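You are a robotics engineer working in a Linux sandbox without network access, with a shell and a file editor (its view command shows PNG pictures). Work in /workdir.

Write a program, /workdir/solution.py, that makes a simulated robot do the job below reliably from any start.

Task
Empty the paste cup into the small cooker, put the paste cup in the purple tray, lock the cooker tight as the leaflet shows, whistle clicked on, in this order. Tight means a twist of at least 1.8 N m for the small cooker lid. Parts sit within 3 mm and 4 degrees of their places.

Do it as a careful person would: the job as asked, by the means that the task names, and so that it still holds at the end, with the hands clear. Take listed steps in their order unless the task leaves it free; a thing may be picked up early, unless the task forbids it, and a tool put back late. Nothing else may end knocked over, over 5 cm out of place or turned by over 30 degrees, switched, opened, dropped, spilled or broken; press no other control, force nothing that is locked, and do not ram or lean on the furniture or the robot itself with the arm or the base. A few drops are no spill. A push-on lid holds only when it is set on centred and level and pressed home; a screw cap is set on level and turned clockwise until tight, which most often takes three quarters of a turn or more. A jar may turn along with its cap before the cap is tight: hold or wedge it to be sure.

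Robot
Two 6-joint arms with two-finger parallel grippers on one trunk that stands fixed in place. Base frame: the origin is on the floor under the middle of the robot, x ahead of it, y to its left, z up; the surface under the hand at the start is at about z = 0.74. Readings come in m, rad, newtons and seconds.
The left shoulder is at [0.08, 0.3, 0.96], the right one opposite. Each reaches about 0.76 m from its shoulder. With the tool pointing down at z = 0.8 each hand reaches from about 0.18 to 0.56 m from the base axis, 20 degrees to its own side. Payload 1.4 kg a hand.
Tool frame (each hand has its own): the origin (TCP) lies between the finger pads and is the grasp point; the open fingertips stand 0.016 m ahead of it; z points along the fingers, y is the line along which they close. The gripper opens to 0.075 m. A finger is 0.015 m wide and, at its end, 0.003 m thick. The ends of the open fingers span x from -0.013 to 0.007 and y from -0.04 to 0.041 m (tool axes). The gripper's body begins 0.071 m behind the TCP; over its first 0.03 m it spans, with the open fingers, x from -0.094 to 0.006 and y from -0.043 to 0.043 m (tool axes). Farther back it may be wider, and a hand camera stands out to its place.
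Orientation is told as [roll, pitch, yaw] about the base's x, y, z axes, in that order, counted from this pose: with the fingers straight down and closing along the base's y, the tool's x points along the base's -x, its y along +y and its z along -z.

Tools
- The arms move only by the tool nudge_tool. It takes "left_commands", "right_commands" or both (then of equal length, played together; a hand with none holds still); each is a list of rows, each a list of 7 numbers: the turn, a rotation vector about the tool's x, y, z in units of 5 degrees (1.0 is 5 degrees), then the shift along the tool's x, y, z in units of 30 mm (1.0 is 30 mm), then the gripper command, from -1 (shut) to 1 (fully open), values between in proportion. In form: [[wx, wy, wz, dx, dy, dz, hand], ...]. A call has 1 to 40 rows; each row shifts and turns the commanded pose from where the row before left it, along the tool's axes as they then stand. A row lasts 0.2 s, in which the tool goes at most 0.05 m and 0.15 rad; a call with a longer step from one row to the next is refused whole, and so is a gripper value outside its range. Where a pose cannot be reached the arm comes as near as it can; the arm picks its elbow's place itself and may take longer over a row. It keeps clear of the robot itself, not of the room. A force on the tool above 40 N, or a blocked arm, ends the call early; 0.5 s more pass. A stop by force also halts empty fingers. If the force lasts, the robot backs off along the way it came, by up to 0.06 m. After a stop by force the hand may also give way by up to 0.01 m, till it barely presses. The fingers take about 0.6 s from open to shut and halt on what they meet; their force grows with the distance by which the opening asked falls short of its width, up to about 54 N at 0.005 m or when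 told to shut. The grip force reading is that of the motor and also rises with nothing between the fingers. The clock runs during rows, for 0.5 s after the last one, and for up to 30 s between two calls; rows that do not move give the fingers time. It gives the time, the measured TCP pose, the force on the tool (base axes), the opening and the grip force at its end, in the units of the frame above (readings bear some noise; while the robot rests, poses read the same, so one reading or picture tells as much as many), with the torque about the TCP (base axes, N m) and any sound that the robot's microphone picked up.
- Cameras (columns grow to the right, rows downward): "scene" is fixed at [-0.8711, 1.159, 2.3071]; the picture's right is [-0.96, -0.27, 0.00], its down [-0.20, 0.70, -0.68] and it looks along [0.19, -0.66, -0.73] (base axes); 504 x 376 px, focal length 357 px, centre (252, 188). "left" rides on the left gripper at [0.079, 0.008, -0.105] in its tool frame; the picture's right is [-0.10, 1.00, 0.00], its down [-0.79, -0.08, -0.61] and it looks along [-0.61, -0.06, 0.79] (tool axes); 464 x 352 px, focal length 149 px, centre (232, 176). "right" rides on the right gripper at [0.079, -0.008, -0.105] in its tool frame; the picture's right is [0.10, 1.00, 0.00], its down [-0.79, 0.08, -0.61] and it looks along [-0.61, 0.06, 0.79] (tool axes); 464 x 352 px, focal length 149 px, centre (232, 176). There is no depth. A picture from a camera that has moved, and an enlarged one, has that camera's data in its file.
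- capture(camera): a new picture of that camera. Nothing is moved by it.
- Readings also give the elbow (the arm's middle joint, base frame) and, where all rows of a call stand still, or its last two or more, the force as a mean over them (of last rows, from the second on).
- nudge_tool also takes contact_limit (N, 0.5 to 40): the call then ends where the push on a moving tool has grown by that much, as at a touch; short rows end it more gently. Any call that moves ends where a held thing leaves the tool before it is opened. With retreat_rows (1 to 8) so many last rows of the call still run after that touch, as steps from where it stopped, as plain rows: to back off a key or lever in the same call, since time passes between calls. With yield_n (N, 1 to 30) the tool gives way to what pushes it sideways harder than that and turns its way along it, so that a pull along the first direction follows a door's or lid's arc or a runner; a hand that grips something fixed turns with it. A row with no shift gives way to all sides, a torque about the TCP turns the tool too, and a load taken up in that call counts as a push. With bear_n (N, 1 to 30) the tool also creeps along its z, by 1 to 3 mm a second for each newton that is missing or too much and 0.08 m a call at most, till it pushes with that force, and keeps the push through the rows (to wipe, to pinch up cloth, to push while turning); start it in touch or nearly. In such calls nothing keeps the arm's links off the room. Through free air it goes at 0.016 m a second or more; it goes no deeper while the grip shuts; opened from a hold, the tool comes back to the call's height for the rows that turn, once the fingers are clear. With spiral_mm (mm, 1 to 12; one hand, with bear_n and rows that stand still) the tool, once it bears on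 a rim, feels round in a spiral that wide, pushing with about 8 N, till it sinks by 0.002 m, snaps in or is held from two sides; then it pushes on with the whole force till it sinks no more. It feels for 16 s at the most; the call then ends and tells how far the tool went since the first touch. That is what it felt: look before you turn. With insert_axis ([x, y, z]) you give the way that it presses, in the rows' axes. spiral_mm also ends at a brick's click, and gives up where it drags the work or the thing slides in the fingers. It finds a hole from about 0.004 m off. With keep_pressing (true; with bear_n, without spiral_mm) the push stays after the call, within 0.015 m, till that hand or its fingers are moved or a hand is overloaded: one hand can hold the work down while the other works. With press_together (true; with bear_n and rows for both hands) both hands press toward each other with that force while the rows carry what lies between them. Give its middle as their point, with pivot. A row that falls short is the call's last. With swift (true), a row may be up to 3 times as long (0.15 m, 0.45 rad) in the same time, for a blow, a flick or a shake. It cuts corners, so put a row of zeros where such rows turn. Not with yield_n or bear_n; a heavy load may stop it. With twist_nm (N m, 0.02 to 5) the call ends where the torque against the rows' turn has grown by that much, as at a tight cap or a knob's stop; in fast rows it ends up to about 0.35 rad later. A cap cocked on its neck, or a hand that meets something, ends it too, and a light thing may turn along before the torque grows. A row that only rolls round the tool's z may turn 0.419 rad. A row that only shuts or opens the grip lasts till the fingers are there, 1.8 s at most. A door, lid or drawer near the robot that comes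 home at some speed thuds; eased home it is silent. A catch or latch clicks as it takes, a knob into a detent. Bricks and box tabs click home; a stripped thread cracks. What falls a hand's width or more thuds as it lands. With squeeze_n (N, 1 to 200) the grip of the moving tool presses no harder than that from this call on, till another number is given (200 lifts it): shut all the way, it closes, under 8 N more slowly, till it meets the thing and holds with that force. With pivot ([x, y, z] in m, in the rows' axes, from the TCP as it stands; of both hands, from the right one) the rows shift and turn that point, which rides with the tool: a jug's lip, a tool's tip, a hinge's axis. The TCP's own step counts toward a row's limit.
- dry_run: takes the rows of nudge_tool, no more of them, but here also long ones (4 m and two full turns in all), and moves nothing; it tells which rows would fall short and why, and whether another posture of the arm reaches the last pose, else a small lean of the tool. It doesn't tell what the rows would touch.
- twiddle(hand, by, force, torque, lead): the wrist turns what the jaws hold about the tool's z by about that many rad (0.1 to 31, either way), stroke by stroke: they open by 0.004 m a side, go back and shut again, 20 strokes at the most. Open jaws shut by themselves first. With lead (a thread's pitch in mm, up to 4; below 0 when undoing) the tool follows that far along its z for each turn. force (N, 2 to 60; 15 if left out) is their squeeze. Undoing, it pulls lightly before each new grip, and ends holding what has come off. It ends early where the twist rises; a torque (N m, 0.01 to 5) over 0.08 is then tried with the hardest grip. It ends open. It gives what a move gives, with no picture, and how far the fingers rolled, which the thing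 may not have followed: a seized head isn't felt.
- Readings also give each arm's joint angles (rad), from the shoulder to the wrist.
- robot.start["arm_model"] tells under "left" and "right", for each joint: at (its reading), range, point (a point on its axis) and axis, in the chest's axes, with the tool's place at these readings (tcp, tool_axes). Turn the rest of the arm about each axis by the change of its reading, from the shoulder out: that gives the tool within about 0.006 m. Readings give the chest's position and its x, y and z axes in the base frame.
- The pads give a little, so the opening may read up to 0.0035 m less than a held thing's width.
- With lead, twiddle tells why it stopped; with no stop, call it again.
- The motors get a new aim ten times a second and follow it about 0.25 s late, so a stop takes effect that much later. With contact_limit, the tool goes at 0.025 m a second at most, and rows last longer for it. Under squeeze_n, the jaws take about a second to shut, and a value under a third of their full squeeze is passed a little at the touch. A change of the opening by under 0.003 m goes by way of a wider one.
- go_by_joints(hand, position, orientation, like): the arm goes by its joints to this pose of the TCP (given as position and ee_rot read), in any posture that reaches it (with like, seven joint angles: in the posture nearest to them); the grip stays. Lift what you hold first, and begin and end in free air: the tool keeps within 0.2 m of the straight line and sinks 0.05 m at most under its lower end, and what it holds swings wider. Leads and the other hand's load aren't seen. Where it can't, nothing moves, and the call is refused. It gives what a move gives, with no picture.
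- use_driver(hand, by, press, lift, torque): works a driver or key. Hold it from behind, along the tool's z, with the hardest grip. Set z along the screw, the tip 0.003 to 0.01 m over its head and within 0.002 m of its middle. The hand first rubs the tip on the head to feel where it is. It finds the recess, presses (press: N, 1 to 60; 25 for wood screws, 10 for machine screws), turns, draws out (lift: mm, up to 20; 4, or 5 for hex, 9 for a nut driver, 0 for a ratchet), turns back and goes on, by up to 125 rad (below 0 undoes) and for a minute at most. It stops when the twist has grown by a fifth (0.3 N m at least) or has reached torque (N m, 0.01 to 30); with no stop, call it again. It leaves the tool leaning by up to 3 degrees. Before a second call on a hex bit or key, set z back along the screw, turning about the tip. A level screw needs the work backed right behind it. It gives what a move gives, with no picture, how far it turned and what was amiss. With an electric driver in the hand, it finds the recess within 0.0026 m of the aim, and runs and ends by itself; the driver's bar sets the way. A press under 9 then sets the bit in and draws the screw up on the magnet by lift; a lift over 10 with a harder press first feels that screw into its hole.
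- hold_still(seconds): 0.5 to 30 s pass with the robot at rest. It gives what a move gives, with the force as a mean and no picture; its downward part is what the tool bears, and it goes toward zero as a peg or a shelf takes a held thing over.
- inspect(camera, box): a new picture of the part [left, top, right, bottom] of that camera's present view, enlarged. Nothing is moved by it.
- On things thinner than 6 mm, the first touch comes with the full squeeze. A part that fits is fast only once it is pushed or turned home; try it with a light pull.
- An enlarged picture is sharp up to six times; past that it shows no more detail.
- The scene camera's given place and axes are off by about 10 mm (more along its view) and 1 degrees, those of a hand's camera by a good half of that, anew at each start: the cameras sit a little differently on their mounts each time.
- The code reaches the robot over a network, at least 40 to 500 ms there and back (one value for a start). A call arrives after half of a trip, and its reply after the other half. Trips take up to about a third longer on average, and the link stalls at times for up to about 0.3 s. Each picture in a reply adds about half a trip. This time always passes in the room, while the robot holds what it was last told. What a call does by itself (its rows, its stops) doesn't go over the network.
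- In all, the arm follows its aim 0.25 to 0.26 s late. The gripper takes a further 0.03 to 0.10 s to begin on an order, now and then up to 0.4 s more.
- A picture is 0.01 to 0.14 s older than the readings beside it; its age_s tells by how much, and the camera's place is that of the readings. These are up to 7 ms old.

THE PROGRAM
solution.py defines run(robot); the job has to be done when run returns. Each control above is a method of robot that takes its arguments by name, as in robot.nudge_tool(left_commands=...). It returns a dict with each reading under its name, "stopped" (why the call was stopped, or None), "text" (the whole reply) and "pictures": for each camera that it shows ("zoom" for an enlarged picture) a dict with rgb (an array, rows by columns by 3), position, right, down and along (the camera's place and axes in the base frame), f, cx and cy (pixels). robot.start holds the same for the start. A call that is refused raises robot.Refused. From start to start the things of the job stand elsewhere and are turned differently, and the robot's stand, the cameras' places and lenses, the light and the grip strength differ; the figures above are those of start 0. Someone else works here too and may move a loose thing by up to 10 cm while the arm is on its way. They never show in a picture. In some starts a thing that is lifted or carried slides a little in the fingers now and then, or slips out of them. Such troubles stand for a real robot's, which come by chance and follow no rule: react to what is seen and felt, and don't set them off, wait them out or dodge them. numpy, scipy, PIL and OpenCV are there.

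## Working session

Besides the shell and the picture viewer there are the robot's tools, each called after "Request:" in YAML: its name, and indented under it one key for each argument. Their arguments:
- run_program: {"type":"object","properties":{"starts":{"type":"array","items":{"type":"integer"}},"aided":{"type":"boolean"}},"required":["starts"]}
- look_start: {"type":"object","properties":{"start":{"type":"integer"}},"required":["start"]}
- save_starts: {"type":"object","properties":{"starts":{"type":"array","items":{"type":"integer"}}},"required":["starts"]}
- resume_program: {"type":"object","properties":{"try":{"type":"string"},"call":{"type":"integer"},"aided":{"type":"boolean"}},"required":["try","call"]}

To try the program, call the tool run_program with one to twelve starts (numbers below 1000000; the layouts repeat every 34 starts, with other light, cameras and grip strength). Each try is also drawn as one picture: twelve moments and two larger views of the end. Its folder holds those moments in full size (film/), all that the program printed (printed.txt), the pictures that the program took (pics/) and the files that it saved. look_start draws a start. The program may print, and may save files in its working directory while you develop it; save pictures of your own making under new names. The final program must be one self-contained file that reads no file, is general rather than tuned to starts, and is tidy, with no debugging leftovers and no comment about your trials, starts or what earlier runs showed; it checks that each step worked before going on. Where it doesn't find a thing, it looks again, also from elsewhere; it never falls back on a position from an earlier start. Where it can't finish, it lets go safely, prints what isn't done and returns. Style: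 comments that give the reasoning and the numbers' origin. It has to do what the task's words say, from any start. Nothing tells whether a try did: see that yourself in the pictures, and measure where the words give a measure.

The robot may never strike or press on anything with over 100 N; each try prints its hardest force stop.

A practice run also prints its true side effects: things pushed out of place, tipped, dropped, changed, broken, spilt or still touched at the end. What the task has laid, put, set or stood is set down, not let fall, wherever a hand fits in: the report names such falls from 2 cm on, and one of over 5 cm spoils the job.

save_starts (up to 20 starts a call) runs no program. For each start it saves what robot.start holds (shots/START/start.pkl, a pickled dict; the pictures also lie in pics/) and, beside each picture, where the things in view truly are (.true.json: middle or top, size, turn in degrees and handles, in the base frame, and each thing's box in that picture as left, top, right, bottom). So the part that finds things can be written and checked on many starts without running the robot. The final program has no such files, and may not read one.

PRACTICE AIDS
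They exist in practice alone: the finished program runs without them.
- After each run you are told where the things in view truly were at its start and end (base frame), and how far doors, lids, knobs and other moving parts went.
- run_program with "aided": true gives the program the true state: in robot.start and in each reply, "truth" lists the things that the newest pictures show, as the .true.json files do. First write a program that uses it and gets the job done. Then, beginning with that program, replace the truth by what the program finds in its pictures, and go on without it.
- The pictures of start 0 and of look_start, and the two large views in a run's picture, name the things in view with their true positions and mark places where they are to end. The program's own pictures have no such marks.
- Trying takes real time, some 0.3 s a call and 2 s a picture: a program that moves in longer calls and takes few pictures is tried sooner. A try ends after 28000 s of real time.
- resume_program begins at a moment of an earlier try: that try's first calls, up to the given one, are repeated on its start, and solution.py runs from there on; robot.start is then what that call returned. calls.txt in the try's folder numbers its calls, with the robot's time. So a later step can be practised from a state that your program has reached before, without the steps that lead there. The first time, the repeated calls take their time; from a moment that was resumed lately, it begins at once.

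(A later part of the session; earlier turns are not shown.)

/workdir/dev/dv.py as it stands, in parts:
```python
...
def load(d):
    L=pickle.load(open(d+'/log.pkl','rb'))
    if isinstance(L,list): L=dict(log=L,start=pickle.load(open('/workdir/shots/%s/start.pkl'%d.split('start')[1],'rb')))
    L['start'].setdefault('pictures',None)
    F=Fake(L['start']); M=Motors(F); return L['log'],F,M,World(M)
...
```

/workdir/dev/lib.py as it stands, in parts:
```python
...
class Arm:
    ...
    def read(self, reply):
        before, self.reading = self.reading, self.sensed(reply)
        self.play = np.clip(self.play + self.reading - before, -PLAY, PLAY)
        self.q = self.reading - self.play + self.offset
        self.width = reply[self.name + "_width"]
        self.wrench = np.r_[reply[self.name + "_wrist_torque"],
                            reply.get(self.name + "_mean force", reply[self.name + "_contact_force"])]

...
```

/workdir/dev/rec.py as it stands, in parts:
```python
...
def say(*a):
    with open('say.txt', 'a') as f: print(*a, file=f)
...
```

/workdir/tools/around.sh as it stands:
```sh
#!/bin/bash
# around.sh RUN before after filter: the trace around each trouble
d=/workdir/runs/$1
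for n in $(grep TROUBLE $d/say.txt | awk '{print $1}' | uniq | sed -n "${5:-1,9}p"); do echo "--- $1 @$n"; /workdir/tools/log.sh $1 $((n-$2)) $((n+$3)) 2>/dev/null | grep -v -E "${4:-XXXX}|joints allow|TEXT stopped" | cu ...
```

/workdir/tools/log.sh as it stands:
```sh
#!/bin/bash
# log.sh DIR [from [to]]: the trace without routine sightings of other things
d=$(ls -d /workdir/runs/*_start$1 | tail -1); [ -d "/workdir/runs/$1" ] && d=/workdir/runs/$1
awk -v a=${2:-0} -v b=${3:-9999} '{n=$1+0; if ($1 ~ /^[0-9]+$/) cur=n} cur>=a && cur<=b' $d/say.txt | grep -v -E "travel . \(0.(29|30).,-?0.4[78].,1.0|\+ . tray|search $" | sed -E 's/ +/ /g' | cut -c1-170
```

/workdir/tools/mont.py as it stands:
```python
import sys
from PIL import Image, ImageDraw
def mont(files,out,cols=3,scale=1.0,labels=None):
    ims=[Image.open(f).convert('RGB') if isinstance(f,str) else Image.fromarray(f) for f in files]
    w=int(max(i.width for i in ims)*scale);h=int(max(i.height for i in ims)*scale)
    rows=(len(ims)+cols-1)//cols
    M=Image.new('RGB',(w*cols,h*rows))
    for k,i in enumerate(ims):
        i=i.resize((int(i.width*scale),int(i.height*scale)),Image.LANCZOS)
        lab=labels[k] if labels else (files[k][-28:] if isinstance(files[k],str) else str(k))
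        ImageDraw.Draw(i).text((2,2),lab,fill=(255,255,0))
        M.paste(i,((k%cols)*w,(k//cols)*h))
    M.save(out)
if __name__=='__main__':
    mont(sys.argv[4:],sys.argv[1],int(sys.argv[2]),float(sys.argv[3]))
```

View /workdir/tmp/m.png

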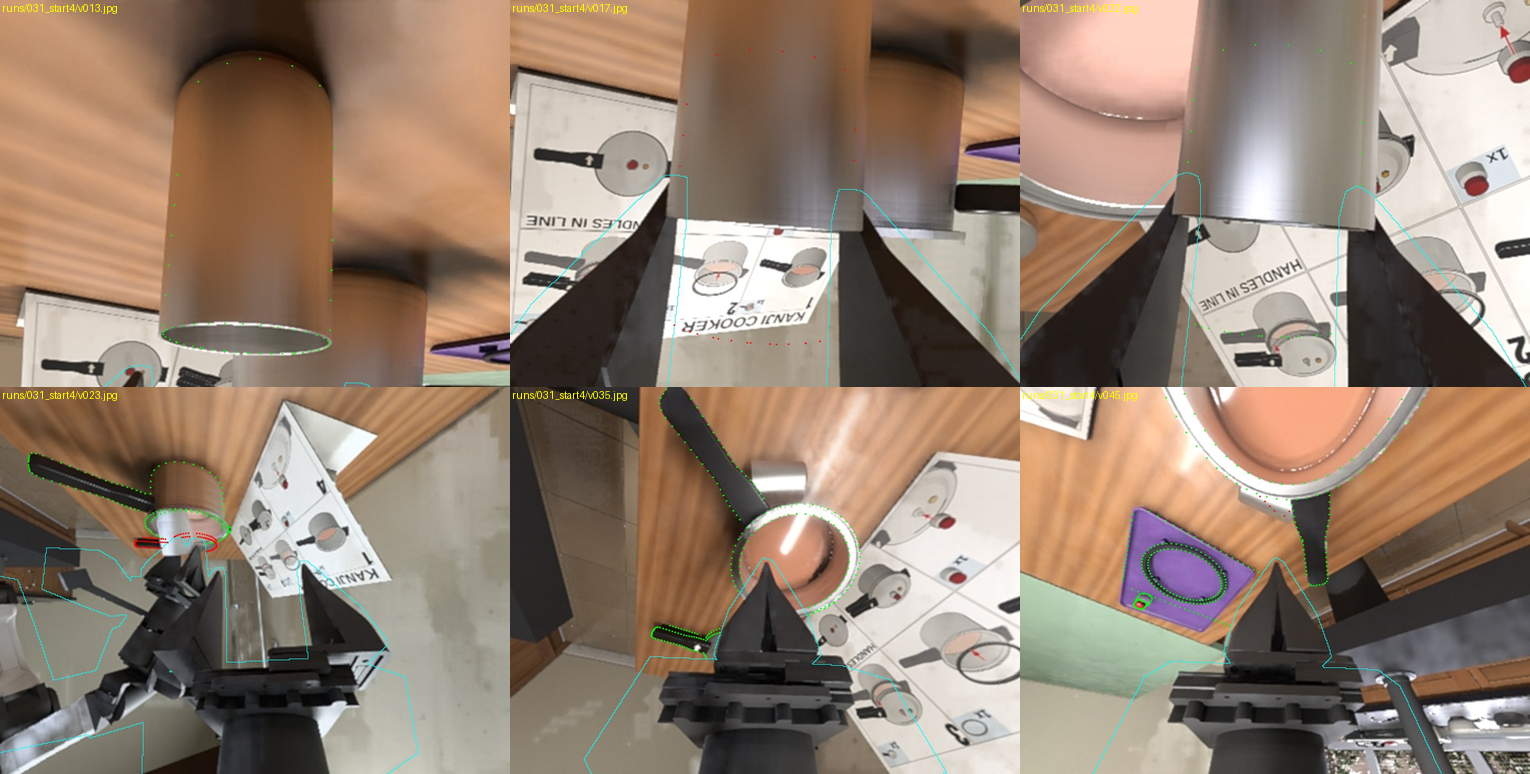

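```bash
cd /workdir && tools/around.sh 031_start5 4 6 "\+ . (pot|cup|gasket)" | cut -c1-140 | head -70
```

```text
--- 031_start5 @81
 77 190.5 straight r to(0.459,-0.520,0.820) miss(-0.6,-0.1,1.6) rot(-0.4,0.1,-0.0)
 78 190.5 + r lid s0.6 at(0.5220,-0.6044,0.7400)y127.4 l0.3 err(2.4,2.5,0.0)y0.4 0.84/0.79 1.00/0.65 !5
 79 193.2 straight r to(0.458,-0.521,0.771) miss(-0.9,-1.0,-0.7) rot(-0.1,-0.2,0.4)
 79 193.2 settled (0.1,-0.7,-0.4)
 80 194.6 jaws r 0 -> 38.8
 81 197.3 TROUBLE the arm was stopped: stopped in row 10 (right hand): the held thing left the tool; the commanded pose is now the measured 
 81 197.3 LOST lid (0.539,-0.614,0.820)
 81 197.3 recover 
 84 209.2 travel r (0.402,-0.553,0.926) t4 miss(0.0,0.6,-0.4,-0.4,0.0,-0.0)
 85 209.2 detect lid True 0.72,0.94,0 0.52,0.94,14 0.24,0.26,41 l0
 85 209.2 + r lid s0.8 at(0.5270,-0.6063,0.7400)y128.2 l0.1 err(4.5,3.0,-0.0)y0.2 0.97/1.03 0.92/0.78 !2
 86 222.8 travel r (0.491,-0.550,0.927) t4 miss(-0.1,-0.7,1.4,-1.0,-0.2,0.1)
 87 222.8 + r lid s0.8 at(0.5289,-0.6089,0.7400)y128.4 l0.1 err(6.4,0.4,-0.0)y0.4 1.00/1.07 0.82/1.19 !3
--- 031_start5 @102
 98 250.2 straight r to(0.462,-0.523,0.821) miss(1.1,0.2,-1.7) rot(0.1,0.2,-0.1)
 99 250.2 + r lid s0.6 at(0.5277,-0.6062,0.7401)y128.5 l0.2 err(5.2,3.0,0.1)y0.5 0.83/0.78 1.00/0.67 !5
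100 252.7 straight r to(0.463,-0.524,0.772) miss(0.6,-1.1,-0.3) rot(0.0,-0.0,-0.0)
100 252.7 settled (0.4,-0.1,-0.1)
101 254.1 jaws r 0 -> 38.7
102 256.9 TROUBLE the arm was stopped: stopped in row 10 (right hand): the held thing left the tool; the commanded pose is now the measured 
102 256.9 LOST lid (0.544,-0.616,0.820)
102 256.9 recover 
105 265.3 travel r (0.405,-0.552,0.926) t4 miss(0.2,0.2,0.0,0.0,-0.3,-0.1)
106 265.3 detect lid True 0.71,0.95,0 0.65,0.94,7 0.35,0.27,41 l0
106 265.3 + r lid s0.8 at(0.5370,-0.6067,0.7400)y126.6 l0.1 err(6.4,3.2,-0.0)y-0.4 0.99/1.05 0.95/0.76 !1
107 281.4 travel r (0.533,-0.618,0.942) t34 miss(-0.2,-0.1,-0.0,0.2,0.1,-0.1)
108 281.4 + r lid s0.3 at(0.5366,-0.6066,0.7400)y126.6 l0.0 err(6.0,3.3,-0.0)y-0.4 1.00/1.16 !3
--- 031_start5 @161
158 386.9 straight l to(0.337,-0.066,0.883) miss(0.8,-1.4,-0.7) rot(-0.2,-0.3,0.4)
159 389.6 straight r to(0.319,-0.164,0.924) miss(1.9,-0.1,3.5) rot(0.4,-0.3,-1.1)
159 389.6 look_at lid
160 393.0 travel r (0.452,-0.132,1.020) t15 miss(0.2,-0.7,1.0,-1.1,-0.0,0.4)
161 393.0 detect lid False 0.51,0.71,0 0.16,0.31,41 0.28,0.49,31 0.15,0.29,41
161 393.0 MISS r lid s0.8 at(0.5204,-0.1365,0.8380)y173.6 l0.0 err(2.4,4.1,1.0)y0.6 0.97/0.82 0.59/0.63 !0
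161 393.0 + r whistle s0.9 at(0.5808,0.2844,0.7437) l0.0 err(-1.2,0.4,-0.3) 0.73/0.17 !2
161 393.0 TROUBLE the lid is not where it was
161 393.0 recover 
162 402.9 straight l to(0.338,-0.068,0.943) miss(1.2,-0.7,-2.1) rot(-0.2,-0.2,0.3)
165 413.8 travel r (0.334,-0.301,1.082) t21 miss(-0.3,-0.3,-0.1,-0.9,0.2,0.0)
166 413.8 + r lid s0.9 at(0.5213,-0.1381,0.8378)y173.5 l0.1 err(3.3,2.6,0.8)y0.5 0.87/0.63 0.70/0.68 !8
166 413.8 + r whistle s0.9 at(0.5805,0.2839,0.7437) l0.0 err(-1.5,-0.1,-0.3) 0.87/0.39 !3
166 413.8 look_at lid
167 417.8 travel r (0.454,-0.130,1.019) t15 miss(0.3,-0.0,0.1,-0.7,0.4,0.4)
```

```bash
cd /workdir && n=$(grep -n set_lid runs/031_start10/say.txt | head -1 | awk '{print $2}'); tools/log.sh 031_start10 $n 160 2>/dev/null | grep -v -E "\+ . (cup|whistle)|joints allow" | cut -c1-160 | awk '/press|lower lid/{c++} {print}' | tail -n +38 | head -120
```

```text
 93 215.2 straight r to(0.407,-0.541,0.832) miss(-0.8,1.2,-4.1) rot(-0.5,-0.0,0.1)
 93 215.2 carry lid 
 95 230.4 travel r (0.412,-0.041,0.923) t20 miss(0.2,0.4,-1.0,-0.3,-0.6,-0.2)
 96 235.1 travel l (0.300,0.097,1.047) t44 miss(0.2,0.4,-0.8,0.4,-0.7,-0.3)
 97 235.1 + l pot s0.5 at(0.5111,-0.0317,0.7399)y150.1 l0.2 err(5.4,2.3,-0.1)y0.1 0.84/0.39 0.86/0.87 !3
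 97 235.1 + l gasket s0.5 at(0.5105,-0.0326,0.8453) l0.1 err(3.5,3.4,0.3) 1.00/0.56 !0
 97 235.1 SEATED True gasket (0.3,1.3) up 0.4 tilt 0.1 yaw 159.5
 97 235.1 lower lid goal:pot left
 98 235.1 + l lid s0.7 at(0.5131,-0.0250,0.8925)y-173.3 l1.2 err(4.0,3.3,1.5)y-0.3 0.85/0.31 1.00/0.89 !4
 99 238.6 straight r to(0.409,-0.043,0.888) miss(3.2,0.3,2.3) rot(-0.1,-0.6,-0.3)
100 239.6 adjust(0.00,0.00,0.00,0.65,0.35,0.00) lid rel(2.8,0.9,117.4) l1.1 y36.9
101 240.6 adjust(0.00,0.00,0.00,0.00,0.28,0.00) lid rel(1.5,0.9,115.9) l0.8 y36.9
101 240.6 settled (-0.5,-0.8,-0.3)
102 240.6 + l pot s0.4 at(0.5107,-0.0319,0.7399)y150.1 l0.2 err(5.0,2.1,-0.1)y0.1 0.86/0.29 0.98/1.00 !4
102 240.6 + l lid s0.7 at(0.5135,-0.0323,0.8553)y-173.1 l0.6 err(5.5,2.1,3.3)y-0.1 0.82/0.44 1.00/0.92 !2
103 242.4 adjust(0.00,0.00,0.00,-0.00,0.54,0.00) lid rel(0.2,0.8,113.8) l0.4 y37.0
104 243.4 adjust(0.00,0.00,0.00,-0.32,-0.13,0.00) lid rel(1.4,1.3,114.3) l0.6 y36.9
104 243.4 settled (-0.3,-0.0,-0.6)
105 243.4 + l pot s0.4 at(0.5109,-0.0322,0.7399)y150.2 l0.2 err(5.1,1.8,-0.1)y0.2 0.86/0.24 0.93/0.99 !2
105 243.4 + l lid s0.7 at(0.5123,-0.0305,0.8553)y-172.9 l0.5 err(5.3,2.8,2.3)y0.1 0.85/0.40 1.00/0.92 !2
106 246.4 sink 21.4 lid rel(0.1,-0.5,97.7) l1.3 y36.9 F(-2.0,-2.2,-2.2) lead(0.0,1.5,0.0,0.4,0.1,0.0) 
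107 248.0 lean -3.0 lid rel(-1.0,-1.6,94.0) l1.7 y36.6 F(-0.8,0.1,3.6) 
108 248.0 + l lid s0.7 at(0.5123,-0.0328,0.8381)y-173.1 l1.2 err(6.2,1.6,5.1)y-0.1 0.97/0.46 1.00/0.93 !1
108 248.0 + l pot s0.3 at(0.5108,-0.0322,0.7399)y150.1 l0.2 err(5.0,1.8,-0.1)y0.1 0.70/0.36 0.98/0.90 !1
108 248.0 SEATED True lid (-1.5,-0.0) up 0.1 tilt 1.3 yaw 36.8
109 251.8 release lid pot
110 253.2 jaws r 70 -> 69.8
111 255.6 straight r to(0.402,-0.030,0.941) miss(-3.3,-1.4,-1.2) rot(0.4,0.5,-0.4)
112 255.6 + l lid s0.8 at(0.5111,-0.0320,0.8380)y176.6 l0.4 err(4.7,2.3,5.0)y-0.4 0.86/0.57 0.98/0.92 !3
112 255.6 + l pot s0.7 at(0.5120,-0.0326,0.7401)y150.1 l0.2 err(6.3,1.4,0.1)y0.1 0.71/0.28 0.95/0.97 !5
112 255.6 tighten
114 264.5 travel l (0.372,0.114,0.863) t57 miss(-0.0,0.7,-0.1,-0.3,0.5,-0.6)
115 268.6 travel r (0.308,-0.075,0.906) t57 miss(0.4,-0.1,0.1,0.2,-0.3,0.5)
117 272.2 adjust(0.00,0.00,0.00,-0.15,-2.00,0.00)
117 272.2 settled (0.5,0.5,-0.7)
118 273.2 adjust(0.00,0.00,0.00,-1.82,1.02,0.00)
119 274.1 adjust(0.00,0.00,0.00,-0.63,-0.00,0.00)
119 274.1 settled (0.7,0.4,-0.4)
121 277.6 push 2.1N l tip(196,-15,72) tw-0.72 F(2,3,-0) r tip(172,81,127) tw0.34 F(0,-2,1)
122 279.4 push 2.3N l tip(196,-13,76) tw-0.45 F(1,2,-2) r tip(181,66,125) tw0.49 F(-0,-2,0)
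123 281.2 push 2.6N l tip(195,-12,76) tw-0.32 F(2,1,-0) r tip(186,46,130) tw0.17 F(-0,-1,1)
123 281.2 SQUEEZED (0.4,16.0) twist 0.45
125 285.8 straight l to(0.362,0.102,0.891) miss(-1.8,0.5,-1.0) rot(0.5,-0.1,-0.5)
126 288.2 straight r to(0.315,-0.025,0.935) miss(0.5,1.7,7.6) rot(0.1,-1.3,-0.7)
126 288.2 look_at lid
127 291.5 travel r (0.393,-0.063,1.079) t25 miss(0.2,-0.2,-0.4,0.2,-0.2,0.2)
128 291.5 + r lid s0.9 at(0.5081,-0.0279,0.8381)y170.1 l0.1 tilt4 mid(4.5,4.7,-0.0) 0.76/0.56 0.78/0.74 !5
128 291.5 + r pot s0.6 at(0.5094,-0.0286,0.7399)y150.7 l0.5 err(3.1,5.6,-0.1)y-0.3 1.00/1.09 !12
128 291.5 TROUBLE the lid is not tight
128 291.5 recover 
131 304.1 travel r (0.331,-0.298,1.081) t20 miss(0.0,-0.2,-0.1,-0.3,0.5,0.4)
132 304.1 + r lid s0.9 at(0.5082,-0.0276,0.8380)y170.3 l0.8 tilt4 mid(4.4,5.1,-0.9) 0.85/0.62 0.77/0.82 !7
132 304.1 + r pot s0.5 at(0.5099,-0.0281,0.7400)y150.5 l0.8 err(3.7,6.0,-0.0)y-0.5 0.85/0.15 0.86/0.96 !3
132 304.1 look_at lid
133 308.0 travel r (0.385,-0.059,1.075) t25 miss(0.1,-0.8,1.0,-0.3,0.8,-0.1)
134 308.0 + r lid s0.9 at(0.5090,-0.0326,0.8382)y169.8 l0.8 tilt4 mid(5.3,0.7,-0.7) 0.73/0.54 0.78/0.76 !1
134 308.0 + r pot s0.6 at(0.5115,-0.0335,0.7401)y150.5 l1.3 err(5.3,0.6,0.1)y-0.5 1.00/1.09 !4
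134 308.0 tighten
135 315.1 travel l (0.369,0.112,0.862) t58 miss(0.0,0.4,0.0,-0.5,-0.0,-0.5)
136 318.6 travel r (0.307,-0.051,0.905) t57 miss(0.0,0.4,-1.0,1.1,0.0,-0.1)
137 321.2 settled (0.0,-0.1,-0.5)
138 322.2 adjust(0.00,0.00,0.00,-1.22,0.86,0.00)
138 322.2 settled (0.4,0.3,-0.6)
140 326.0 push 2.1N l tip(196,-12,75) tw-0.19 F(-1,2,-2) r tip(183,61,118) tw0.39 F(-1,-2,0)
141 327.6 push 2.3N l tip(195,-13,75) tw-0.30 F(2,1,-1) r tip(190,43,122) tw0.54 F(-1,-3,0)
142 329.4 push 2.6N l tip(198,-12,74) tw-0.47 F(3,1,-2) r tip(192,23,127) tw0.40 F(-2,-1,-0)
143 331.2 push 2.8N l tip(196,-19,73) tw-0.76 F(1,4,-3) r tip(191,-0,135) tw1.34 F(-4,-6,4)
143 331.2 SQUEEZED (0.6,2.6) twist 0.40
145 335.8 straight l to(0.361,0.103,0.887) miss(-1.2,1.5,-1.7) rot(0.2,-0.1,-0.2)
146 338.2 straight r to(0.317,0.017,0.925) miss(2.1,2.6,4.1) rot(-0.1,-1.0,-0.5)
146 338.2 look_at lid
147 341.4 travel r (0.371,-0.075,1.061) t35 miss(0.0,-0.5,0.8,-0.8,-0.0,-0.0)
148 341.4 + r lid s0.9 at(0.5127,-0.0327,0.8378)y148.4 l0.1 tilt4 mid(6.5,0.1,-1.4) 0.67/0.50 0.96/0.68 !4
148 341.4 + r pot s0.6 at(0.5122,-0.0338,0.7395)y151.5 l0.4 err(6.0,1.4,-0.5)y0.5 0.59/0.18 1.00/1.10 !7
148 341.4 TROUBLE the lid turns freely
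148 341.4 recover 
149 344.8 straight l to(0.361,0.104,0.947) miss(0.0,-0.1,0.1) rot(0.2,-0.1,-0.1)
152 356.0 travel r (0.331,-0.295,1.078) t20 miss(0.4,-0.1,0.7,-0.7,1.0,0.5)
153 356.0 + r lid s0.9 at(0.5120,-0.0296,0.8377)y149.6 l1.5 tilt4 mid(6.0,2.6,-1.5) 0.84/0.58 0.80/0.65 !5
153 356.0 look_at lid
154 359.8 travel r (0.404,-0.046,1.076) t25 miss(-0.2,0.4,-1.2,0.8,0.7,-0.0)
155 359.8 + r lid s0.9 at(0.5124,-0.0312,0.8381)y148.3 l2.1 tilt4 mid(7.0,2.4,-2.8) 0.74/0.52 0.91/0.66 !12
155 359.8 set_lid
155 359.8 pick left lid 
157 369.1 travel l (0.420,0.024,0.974) t21 miss(0.2,-0.2,0.7,-0.2,-1.3,0.0)
158 369.1 + l lid s0.7 at(0.5119,-0.0318,0.8385)y147.7 l2.1 err(7.5,2.3,7.5)y0.7 0.85/0.64 0.83/0.72 !5
159 372.0 straight l to(0.423,0.025,0.918) miss(1.0,1.8,-1.5) rot(-0.7,0.1,0.1)
160 372.0 + l lid s0.6 at(0.5120,-0.0319,0.8386)y147.3 l2.1 err(7.6,2.1,7.6)y0.3 0.84/0.49 0.84/0.76 !2
```

```bash
cd /workdir && python3 - <<'P'
import pickle,numpy as np,glob,re
for d in sorted(glob.glob('runs/03[01]_*')+glob.glob('runs/029_*')):
    L=pickle.load(open(d+'/log.pkl','rb')); S=open(d+'/say.txt').read().splitlines()
    idx=[i for i,l in enumerate(S) if 'SEATED' in l and ' lid' in l]
    for i in idx:
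        n=int(S[i].split()[0]); out=[]
        for e in L['log']:
            if n-4<=e['n']<=n+5 and 'small cooker lid' in e['fresh']:
                t=e['truth']['small cooker lid']; p=e['truth']['small cooker']
                u=lambda o,k:np.array(o['centre'][:2])-k*np.array([np.cos(np.radians(o['yaw'])),np.sin(np.radians(o['yaw']))])
                out.append('%d: z%.3f t%d f%.3f d%s y%d'%(e['n']-n,t['centre'][2],t['tilt'],t['foot_top_z'][0],np.round((u(t,.0625)-u(p,.054))*1e3).astype(int),(t['yaw']-p['yaw'])%360))
        print(d[5:],S[i].split('lid')[1],'|',' | '.join(out))
P
```

```text
029_start0  (-0.4,1.0) up 0.1 tilt 0.3 yaw 37.0 | -3: z0.879 t1 f0.850 d[3 1] y37 | 0: z0.863 t0 f0.838 d[0 0] y37 | 4: z0.863 t0 f0.838 d[1 0] y29
029_start0  (-1.1,3.1) up -0.4 tilt 0.3 yaw 27.6 | -4: z0.863 t0 f0.838 d[0 0] y37 | 0: z0.863 t0 f0.838 d[1 0] y29
029_start0  (-1.3,1.2) up -0.2 tilt 0.6 yaw 11.4 | -4: z0.863 t0 f0.838 d[ 0 -1] y12 | 0: z0.863 t0 f0.838 d[ 0 -1] y12
029_start1  (-0.2,-1.1) up 0.8 tilt 0.8 yaw 36.5 | -3: z0.888 t2 f0.857 d[1 2] y36 | 0: z0.863 t1 f0.835 d[-1  0] y36 | 4: z0.863 t2 f0.832 d[-1  1] y27
029_start1  (-0.0,-0.8) up 1.5 tilt 2.1 yaw 27.2 | -4: z0.863 t1 f0.835 d[-1  0] y36 | 0: z0.863 t2 f0.832 d[-1  1] y27
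029_start1  (6.0,6.0) up 0.8 tilt 2.2 yaw 15.0 | -4: z0.863 t4 f0.826 d[1 1] y16 | 0: z0.863 t4 f0.826 d[1 1] y16 | 3: z0.863 t4 f0.826 d[1 1] y16 | 5: z0.863 t4 f0.826 d[1 1] y16
029_start1  (-0.8,-0.7) up 1.4 tilt 1.3 yaw 36.2 | -3: z0.885 t1 f0.856 d[2 0] y36 | 0: z0.863 t2 f0.833 d[ 0 -2] y36 | 4: z0.864 t7 f0.821 d[3 2] y26
029_start1  (0.9,-1.4) up 7.3 tilt 6.8 yaw 26.2 | -4: z0.863 t2 f0.833 d[ 0 -2] y36 | 0: z0.864 t7 f0.821 d[3 2] y26 | 4: z0.865 t13 f0.807 d[3 4] y25
029_start1  (-1.0,-0.6) up 0.4 tilt 1.0 yaw 37.5 | -3: z0.886 t2 f0.856 d[2 2] y38 | 0: z0.863 t1 f0.835 d[-1  1] y36 | 4: z0.863 t6 f0.823 d[2 2] y26
029_start1  (0.9,-1.8) up 4.9 tilt 5.3 yaw 27.3 | -4: z0.863 t1 f0.835 d[-1  1] y36 | 0: z0.863 t6 f0.823 d[2 2] y26 | 4: z0.863 t5 f0.825 d[3 3] y26
029_start1  (-0.5,-1.1) up 1.4 tilt 1.6 yaw 36.7 | -3: z0.885 t2 f0.854 d[2 2] y36 | 0: z0.863 t2 f0.833 d[-1  0] y36 | 4: z0.863 t5 f0.825 d[2 2] y26
029_start1  (1.9,-1.0) up 3.9 tilt 4.4 yaw 26.5 | -4: z0.863 t2 f0.833 d[-1  0] y36 | 0: z0.863 t5 f0.825 d[2 2] y26 | 4: z0.863 t4 f0.827 d[2 2] y26
029_start1  (0.8,-1.4) up -1.0 tilt 0.8 yaw 37.3 | -3: z0.883 t3 f0.851 d[-1  2] y37 | 0: z0.863 t0 f0.838 d[0 0] y37 | 4: z0.863 t0 f0.838 d[-1 -1] y32
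029_start1  (2.1,4.0) up 0.4 tilt 0.6 yaw 28.6 | -4: z0.863 t0 f0.838 d[0 0] y37 | 0: z0.863 t0 f0.838 d[-1 -1] y32
029_start22  (-1.0,0.5) up -0.3 tilt 0.1 yaw 36.7 | -3: z0.882 t1 f0.854 d[0 1] y37 | 0: z0.863 t0 f0.838 d[0 0] y37 | 4: z0.863 t0 f0.838 d[1 0] y29
029_start22  (-1.3,2.7) up -0.5 tilt 0.1 yaw 27.1 | -4: z0.863 t0 f0.838 d[0 0] y37 | 0: z0.863 t0 f0.838 d[1 0] y29
029_start22  (2.7,15.8) up -0.9 tilt 0.4 yaw -0.9 | -4: z0.863 t0 f0.838 d[ 0 -1] y14 | 0: z0.863 t0 f0.838 d[ 0 -1] y14 | 3: z0.863 t0 f0.838 d[ 0 -1] y14 | 5: z0.863 t0 f0.838 d[ 0 -1] y14
029_start5  (-0.5,0.5) up -1.3 tilt 0.1 yaw 36.8 | -3: z0.881 t1 f0.853 d[2 3] y37 | 0: z0.863 t0 f0.838 d[1 1] y37 | 4: z0.863 t0 f0.838 d[0 0] y30
029_start5  (-0.9,4.5) up -0.8 tilt 0.2 yaw 26.5 | -4: z0.863 t0 f0.838 d[1 1] y37 | 0: z0.863 t0 f0.838 d[0 0] y30
029_start6  (-0.5,0.5) up 1.3 tilt 1.2 yaw 36.7 | -3: z0.882 t3 f0.846 d[3 0] y36 | 0: z0.863 t1 f0.836 d[0 0] y37 | 4: z0.863 t0 f0.838 d[ 1 -1] y28
029_start6  (-1.3,3.0) up 0.2 tilt 0.8 yaw 26.3 | -4: z0.863 t1 f0.836 d[0 0] y37 | 0: z0.863 t0 f0.838 d[ 1 -1] y28
029_start6  (-0.4,-0.3) up -1.2 tilt 0.6 yaw 10.5 | -3: z0.863 t0 f0.838 d[1 0] y15 | 0: z0.863 t0 f0.838 d[1 0] y15
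029_start6  (-2.4,2.5) up -1.5 tilt 1.0 yaw 4.8 | 0: z0.862 t0 f0.837 d[0 0] y5
029_start9  (-0.5,0.6) up -0.0 tilt 0.6 yaw 37.1 | -3: z0.880 t2 f0.850 d[2 1] y37 | 0: z0.863 t0 f0.838 d[0 0] y37 | 4: z0.863 t0 f0.838 d[ 1 -1] y28
029_start9  (-1.0,1.2) up -0.4 tilt 0.6 yaw 28.3 | -4: z0.863 t0 f0.838 d[0 0] y37 | 0: z0.863 t0 f0.838 d[ 1 -1] y28
029_start9  (-0.2,3.3) up -0.3 tilt 0.8 yaw 9.4 | -4: z0.862 t0 f0.837 d[0 0] y11 | 0: z0.862 t0 f0.837 d[0 0] y11
030_start0  (-0.2,0.5) up 0.2 tilt 0.1 yaw 37.1 | -3: z0.880 t1 f0.851 d[3 0] y37 | 0: z0.863 t0 f0.838 d[0 0] y37 | 4: z0.863 t0 f0.838 d[0 0] y28
030_start1  (0.6,-0.5) up 0.2 tilt 0.1 yaw 36.4 | -3: z0.886 t2 f0.855 d[2 1] y36 | 0: z0.863 t0 f0.838 d[-1  0] y36 | 4: z0.863 t0 f0.838 d[-1  1] y28
030_start14  (-0.0,-0.2) up 0.5 tilt 0.2 yaw 36.1 | -3: z0.886 t2 f0.855 d[2 1] y36 | 0: z0.863 t0 f0.838 d[0 1] y35 | 4: z0.863 t0 f0.838 d[-1  0] y28
030_start22  (0.1,2.6) up -1.7 tilt 0.2 yaw 36.3 | -3: z0.880 t1 f0.851 d[1 1] y36 | 0: z0.863 t0 f0.838 d[0 0] y36 | 4: z0.863 t0 f0.838 d[ 1 -1] y27
030_start3  (-0.3,1.1) up -1.0 tilt 0.2 yaw 36.6 | -3: z0.882 t1 f0.854 d[1 0] y37 | 0: z0.863 t0 f0.838 d[1 0] y37 | 4: z0.863 t0 f0.838 d[ 1 -1] y28
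030_start5  (-0.6,0.3) up -0.7 tilt 0.1 yaw 36.7 | -3: z0.883 t2 f0.853 d[4 2] y37 | 0: z0.863 t0 f0.838 d[1 0] y37 | 4: z0.863 t0 f0.838 d[0 0] y29
030_start6  (0.3,2.9) up -2.0 tilt 0.3 yaw 36.6 | -3: z0.884 t3 f0.851 d[2 2] y36 | 0: z0.863 t0 f0.838 d[ 0 -1] y36 | 4: z0.863 t0 f0.838 d[1 0] y28
030_start9  (-0.0,1.0) up 1.6 tilt 1.4 yaw 36.4 | -3: z0.880 t0 f0.853 d[2 1] y36 | 0: z0.867 t1 f0.837 d[ 0 -1] y36 | 4: z0.863 t0 f0.838 d[ 1 -1] y26
031_start10  (-1.5,-0.0) up 0.1 tilt 1.3 yaw 36.8 | -3: z0.881 t1 f0.853 d[1 1] y37 | 0: z0.863 t2 f0.833 d[0 0] y37 | 4: z0.863 t2 f0.833 d[1 0] y27
031_start12  (-0.8,1.9) up -1.7 tilt 0.4 yaw 36.5 | -3: z0.885 t2 f0.855 d[3 0] y37 | 0: z0.863 t0 f0.838 d[1 0] y37 | 4: z0.863 t0 f0.838 d[ 1 -1] y28
031_start2  (-0.3,0.3) up -0.3 tilt 0.1 yaw 36.7 | -3: z0.878 t1 f0.850 d[1 0] y37 | 0: z0.863 t0 f0.838 d[0 0] y37 | 4: z0.863 t0 f0.838 d[ 0 -1] y28
031_start5  (-0.4,-0.0) up -0.0 tilt 0.0 yaw 36.9 | -3: z0.881 t2 f0.850 d[3 1] y37 | 0: z0.863 t0 f0.838 d[1 0] y37 | 4: z0.863 t0 f0.838 d[ 0 -1] y31
031_start7  (-0.4,0.9) up 0.4 tilt 0.8 yaw 36.0 | -3: z0.879 t2 f0.851 d[ 1 -2] y36 | 0: z0.863 t1 f0.835 d[ 1 -2] y36 | 4: z0.863 t0 f0.838 d[0 0] y31
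031_start8  (0.5,-0.4) up 0.2 tilt 0.3 yaw 36.6 | -3: z0.882 t1 f0.854 d[3 1] y36 | 0: z0.863 t0 f0.838 d[0 0] y36 | 4: z0.863 t0 f0.838 d[0 0] y29
```

```bash
cd /workdir && python3 tools/mont.py tmp/m.png 3 0.55 runs/031_start10/v105.jpg runs/031_start10/v108.jpg runs/031_start10/v112.jpg runs/031_start10/v128.jpg runs/031_start10/v158.jpg runs/031_start10/v160.jpg; tools/log.sh 031_start10 160 204 2>/dev/null | grep -v -E "\+ . (cup|whistle)|joints allow" | cut -c1-150 | head -50; grep -c . runs/031_start10/say.txt; grep -E "SEATED|jaws" runs/031_start10/say.txt | head
```

```text
160 372.0 + l lid s0.6 at(0.5120,-0.0319,0.8386)y147.3 l2.1 err(7.6,2.1,7.6)y0.3 0.84/0.49 0.84/0.76 !2
161 374.9 straight l to(0.423,0.026,0.866) miss(1.3,-0.6,-0.0) rot(-0.4,0.2,0.0)
161 374.9 settled (0.5,0.1,-0.0)
162 376.2 jaws l 0 -> 38.6
163 378.9 straight l to(0.424,0.025,0.924) miss(4.0,0.2,-3.7) rot(-0.1,-0.2,-0.0)
163 378.9 carry lid 
 TEXT stopped in row 12 (left hand): the held thing left the tool; the commanded pose is now the measured one
164 382.4 TROUBLE the arm was stopped: stopped in row 12 (left hand): the held thing left the tool; the commanded pose is now the measured one
164 382.4 LOST lid (0.522,-0.036,0.910)
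164 382.4 recover 
167 393.8 travel r (0.388,-0.019,0.872) t3 miss(0.0,1.3,-3.3,1.4,1.1,0.2)
168 393.8 + r pot s0.3 at(0.5116,-0.0334,0.7395)y151.5 l0.3 err(5.3,1.8,-0.5)y0.5 0.77/0.80 1.00/1.25 !0
168 393.8 detect lid False 0.09,0.32,0 0.08,0.16,0 0.25,0.59,41 0.14,0.22,31
168 393.8 + r gasket s0.6 at(0.5110,-0.0335,0.8450) l0.2 err(3.0,1.5,0.0) 0.68/0.63 !1
169 407.0 travel r (0.533,-0.116,0.948) t23 miss(-0.2,0.7,0.9,-0.1,0.4,-0.1)
170 407.0 + r pot s0.5 at(0.5120,-0.0332,0.7396)y151.7 l0.2 err(5.8,2.0,-0.4)y0.7 0.75/0.58 1.00/0.89 !3
170 407.0 detect lid False 0.15,0.20,0 0.21,0.41,22
170 407.0 + r gasket s1.0 at(0.5121,-0.0338,0.8450) l0.1 err(4.1,1.2,-0.0) 0.67/0.61 !2
171 421.0 travel l (0.416,0.160,0.924) t4 miss(0.1,-0.0,-0.5,0.3,0.0,0.7)
172 421.0 + l pot s0.4 at(0.5124,-0.0325,0.7396)y151.7 l0.3 err(6.1,2.7,-0.4)y0.7 0.83/0.82 0.91/1.21 !4
172 421.0 detect lid False 0.00,0.08,0 0.13,0.22,0 0.07,0.31,0 0.11,0.25,41 0.10,0.19,41
172 421.0 + l gasket s0.4 at(0.5123,-0.0322,0.8449) l0.1 err(4.3,2.8,-0.1) 0.96/0.73 !1
173 435.5 travel r (0.398,-0.087,0.959) t13 miss(-0.1,0.3,1.3,-0.2,0.2,0.1)
174 435.5 + r pot s0.6 at(0.5124,-0.0322,0.7395)y151.7 l0.2 err(6.2,3.0,-0.5)y0.7 0.48/0.32 1.00/1.15 !2
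174 435.5 detect lid False 0.11,0.23,0 0.16,0.23,0 0.06,0.12,0 0.11,0.35,41 0.19,0.42,41 0.15,0.23,41
174 435.5 + r gasket s0.7 at(0.5123,-0.0322,0.8449) l0.0 err(4.3,2.8,-0.1) 0.51/0.43 !3
175 449.7 travel r (0.329,-0.298,1.080) t20 miss(0.5,-0.2,0.2,-0.1,-0.3,0.5)
176 449.7 + r pot s0.7 at(0.5120,-0.0318,0.7396)y151.6 l0.1 err(5.7,3.3,-0.4)y0.6 0.53/0.32 1.00/1.05 !0
176 449.7 detect lid False 0.18,0.35,0 0.23,0.28,0 0.14,0.26,0 0.27,0.25,41 0.21,0.33,41 0.15,0.34,22
176 449.7 + r gasket s1.0 at(0.5125,-0.0325,0.8449) l0.0 err(4.5,2.5,-0.1) 0.64/0.50 !1
177 468.3 travel l (0.328,0.300,1.084) t20 miss(-0.0,-0.4,-0.6,0.5,0.2,-0.5)
178 468.3 + l pot s0.6 at(0.5122,-0.0320,0.7396)y151.8 l0.2 err(6.0,3.2,-0.4)y0.8 0.70/0.33 1.00/0.89 !4
178 468.3 detect lid False 0.13,0.18,0 0.20,0.36,0 0.14,0.20,0 0.20,0.09,41 0.19,0.29,41 0.31,0.37,31
178 468.3 + l gasket s0.8 at(0.5126,-0.0331,0.8449) l0.1 err(4.6,1.9,-0.1) 0.78/0.51 !1
179 485.7 travel r (0.348,-0.103,1.047) t17 miss(-0.3,-0.1,0.9,0.0,0.4,-0.4)
180 485.7 + r pot s0.6 at(0.5118,-0.0321,0.7396)y151.5 l0.1 err(5.6,3.1,-0.4)y0.5 0.52/0.40 1.00/1.02 !2
180 485.7 detect lid False 0.15,0.22,0 0.07,0.10,0 0.18,0.33,0 0.16,0.30,41
180 485.7 + r gasket s0.8 at(0.5121,-0.0331,0.8448) l0.1 err(4.1,1.9,-0.2) 0.65/0.50 !3
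181 504.5 travel l (0.354,0.096,1.048) t18 miss(-0.1,0.7,-0.3,-0.7,-0.1,0.2)
182 504.5 + l pot s0.6 at(0.5120,-0.0320,0.7395)y151.3 l0.1 err(5.7,3.2,-0.5)y0.3 0.57/0.47 0.92/0.85 !1
182 504.5 detect lid False 0.18,0.28,0 0.14,0.19,0 0.09,0.16,0 0.35,0.17,41 0.27,0.21,41 0.11,0.14,41
182 504.5 + l gasket s1.0 at(0.5120,-0.0336,0.8449) l0.1 err(4.0,1.4,-0.1) 0.72/0.48 !1
183 524.7 travel r (0.438,-0.421,1.004) t12 miss(-0.1,-1.2,1.0,-0.6,-0.4,0.5)
184 524.7 MISS r pot s0.3 at(0.5119,-0.0321,0.7396)y151.2 l0.1 err(5.6,3.1,-0.4)y0.2 0.41/0.11 !1
184 524.7 detect lid False 0.11,0.22,0 0.18,0.27,0 0.11,0.17,0 0.47,0.67,41 0.09,0.20,41 0.16,0.42,41
184 524.7 + r gasket s0.6 at(0.5123,-0.0335,0.8449) l0.1 err(4.3,1.5,-0.1) 0.59/0.49 !0
185 543.3 travel l (0.440,0.420,1.000) t12 miss(-0.0,-0.1,0.1,-0.2,0.2,-0.6)
186 543.3 + l pot s0.3 at(0.5123,-0.0320,0.7396)y151.2 l0.0 err(6.1,3.2,-0.4)y0.2 0.88/0.38 !4
186 543.3 detect lid False 0.08,0.17,0 0.09,0.17,0 0.07,0.17,0 0.23,0.09,41 0.08,0.21,22 0.17,0.33,41
186 543.3 + l gasket s0.3 at(0.5130,-0.0328,0.8448) l0.2 err(5.0,2.2,-0.2) 0.97/0.94 !6
375
 11  25.5   jaws l 0 -> 52.5
 33  93.5    jaws l 75 -> 74.9
 48 117.9   jaws l 0 -> 6.1
 64 148.3  SEATED True gasket (0.4,0.5) up -1.0 tilt 0.7 yaw 159.5
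 65 149.7   jaws l 13 -> 13.2
 68 152.1  SEATED True gasket (0.2,1.2) up 0.5 tilt 0.1 yaw 159.5
 74 168.4   jaws r 0 -> 38.0
 83 193.9    jaws r 70 -> 69.6
 92 212.6   jaws r 0 -> 38.6
 97 235.1  SEATED True gasket (0.3,1.3) up 0.4 tilt 0.1 yaw 159.5
```

View /workdir/tmp/m.png

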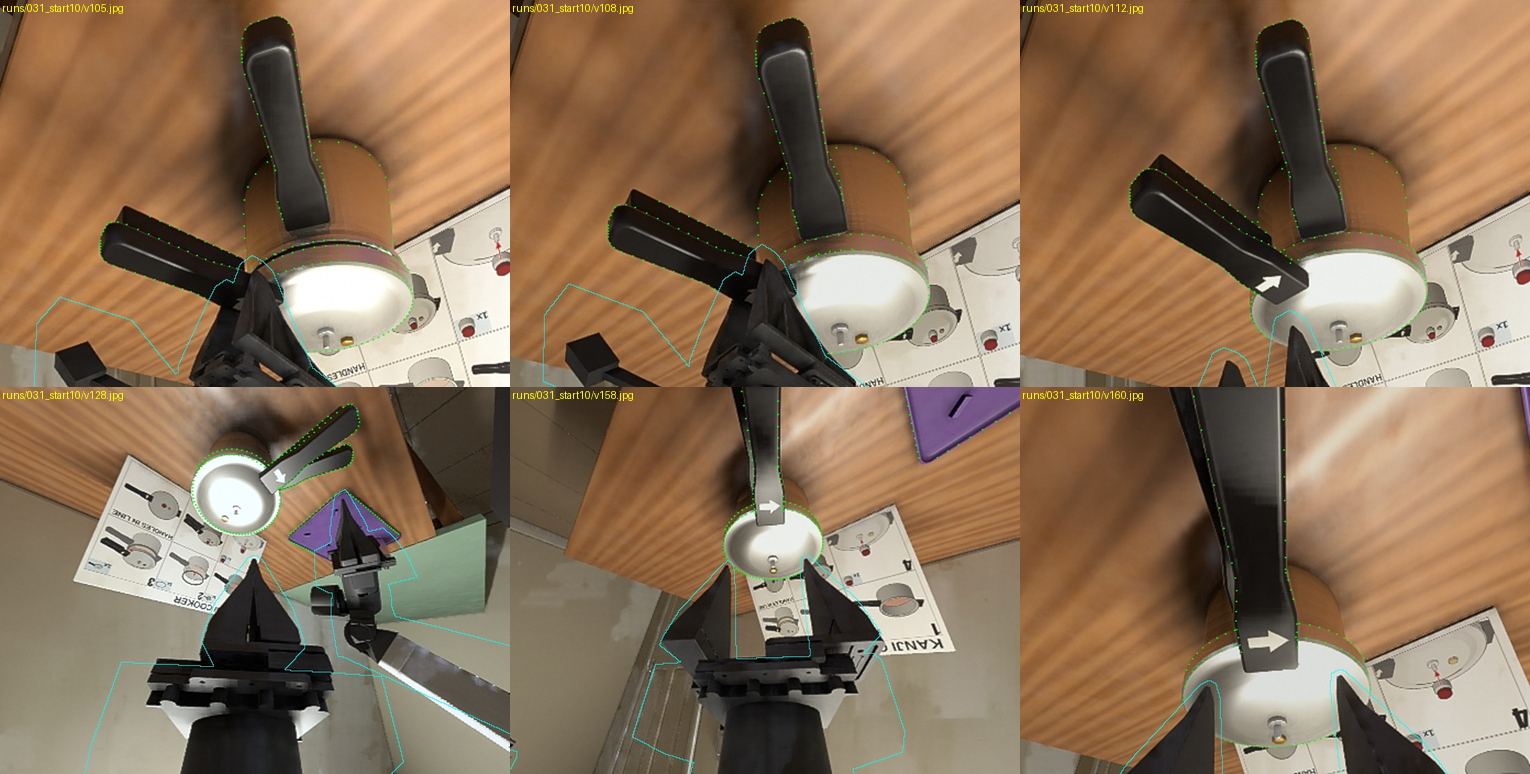

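```bash
cd /workdir && head -30 runs/031_start10/calls.txt | cut -c1-200; sed -n 105,112p runs/031_start10/calls.txt | cut -c1-200; python3 - <<'P'
import pickle,numpy as np,glob,os
for d in sorted(glob.glob('runs/0[23]*')):
    if not os.path.exists(d+'/log.pkl') or int(d[5:8])<24: continue
    L=pickle.load(open(d+'/log.pkl','rb')); M=L.get('moves',[]); out=[]
    for h in('left','right'):
        g=None
        for n,m in M:
            w=m[h+'_width']; f=m[h+'_grip_force']; 
            held=f>35 and w>.003
            if held and g is None: g=(n,m['time_s'],np.array(m[h+'_position']),w); 
            elif g is not None and not held:
                if w<.003 or (m['stopped'] and 'left the tool' in m['stopped']): out.append((n,'%s w%.0f LOST +%d calls %.0fs up %.0f way %.0f %s'%(h[0],g[3]*1e3,n-g[0],m['time_s']-g[1],(m[h+'_position'][2]-g[2][2])*1e3,np.linalg.norm((m[h+'_position']-g[2])[:2])*1e3,(m['stopped'] or '')[8:18])))
                else: out.append((n,'w%.0f'%(g[3]*1e3)))
                g=None
    print(d[5:],' | '.join(x for _,x in sorted(out)))
P
```

```text
1 0.1 s inspect
2 0.6 s inspect
3 3.2 s nudge_tool
4 3.3 s capture
5 7.9 s capture
6 18.3 s nudge_tool
7 18.4 s capture
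8 21.5 s nudge_tool
9 21.6 s inspect
10 24.1 s nudge_tool
11 25.5 s nudge_tool
12 28.1 s nudge_tool
13 28.2 s inspect
14 34.1 s nudge_tool
15 37.9 s nudge_tool
16 40.9 s nudge_tool
17 40.9 s inspect
18 41.3 s capture
19 50.6 s nudge_tool
20 53.6 s nudge_tool
21 58.4 s nudge_tool
22 61.0 s nudge_tool
23 64.8 s nudge_tool
24 72.0 s nudge_tool
25 72.1 s inspect
26 79.8 s nudge_tool
27 83.3 s nudge_tool
28 83.4 s capture
29 84.4 s inspect
30 87.7 s nudge_tool
105 243.5 s inspect
106 246.4 s nudge_tool
107 248.0 s nudge_tool
108 248.1 s inspect
109 251.8 s nudge_tool
110 253.2 s nudge_tool
111 255.6 s nudge_tool
112 255.7 s inspect
026_start0 
026_start2 
026_start4 
026_start5 
028_start0 
028_start3 
028_start5 
028_start6 
029_start0 w54 | w6 | w38
029_start1 w53 | w52 | l w6 LOST +3 calls 8s up 137 way 146 in row 10  | w7 | w10 | w9 | w38 | w38 | w38 | w38 | w38 | w38 | w26
029_start14 w53 | w6 | w38 | w38
029_start22 w53 | w7 | w6 | w38 | w39
029_start3 w54 | w53 | w6 | r w6 LOST +82 calls 158s up 49 way 72 in row 7 (
029_start5 w54 | w6 | w39 | w27 | r w26 LOST +212 calls 315s up 212 way 405 in row 13 
029_start6 w54 | w6 | w38 | w38 | w26
029_start9 w53 | w6 | w6 | w39 | w26 | w26
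030_start0 w54 | w7 | w39 | w27
030_start1 w52 | w52 | l w6 LOST +1 calls 3s up 61 way 3 in row 10  | w7 | w38 | w38 | w26
030_start14 w53 | w6 | w6 | w38 | w38 | w26
030_start22 w52 | w6 | w6 | w38 | w39 | w26
030_start3 w53 | w52 | w19 | w7 | w38 | w39 | w26 | w27
030_start5 w53 | w6 | w38 | l w26 LOST +4 calls 11s up 208 way 110 in row 11  | w26 | l w26 LOST +17 calls 34s up 263 way 478 in row 34 
030_start6 w54 | l w6 LOST +1 calls 3s up 57 way 6 in row 11  | w6 | w38 | w39 | w27
030_start9 w53 | w6 | w6 | r w39 LOST +1 calls 3s up 75 way 15  | w39 | w27 | w27
031_start10 w52 | w6 | w38 | w39 | l w39 LOST +2 calls 6s up 70 way 75 in row 12 
031_start11 
031_start12 w53 | w7 | w39 | w27
031_start2 w53 | w7 | w39 | w26
031_start4 r w53 LOST +14 calls 55s up 131 way 240 in row 33 
031_start5 w54 | w7 | r w39 LOST +1 calls 3s up 75 way 17 in row 10  | r w39 LOST +1 calls 3s up 75 way 17 in row 10  | w38 | w27 | w26
031_start7 w53 | w6 | w39 | w27
031_start8 w52 | w6 | w38 | w39 | w25
```

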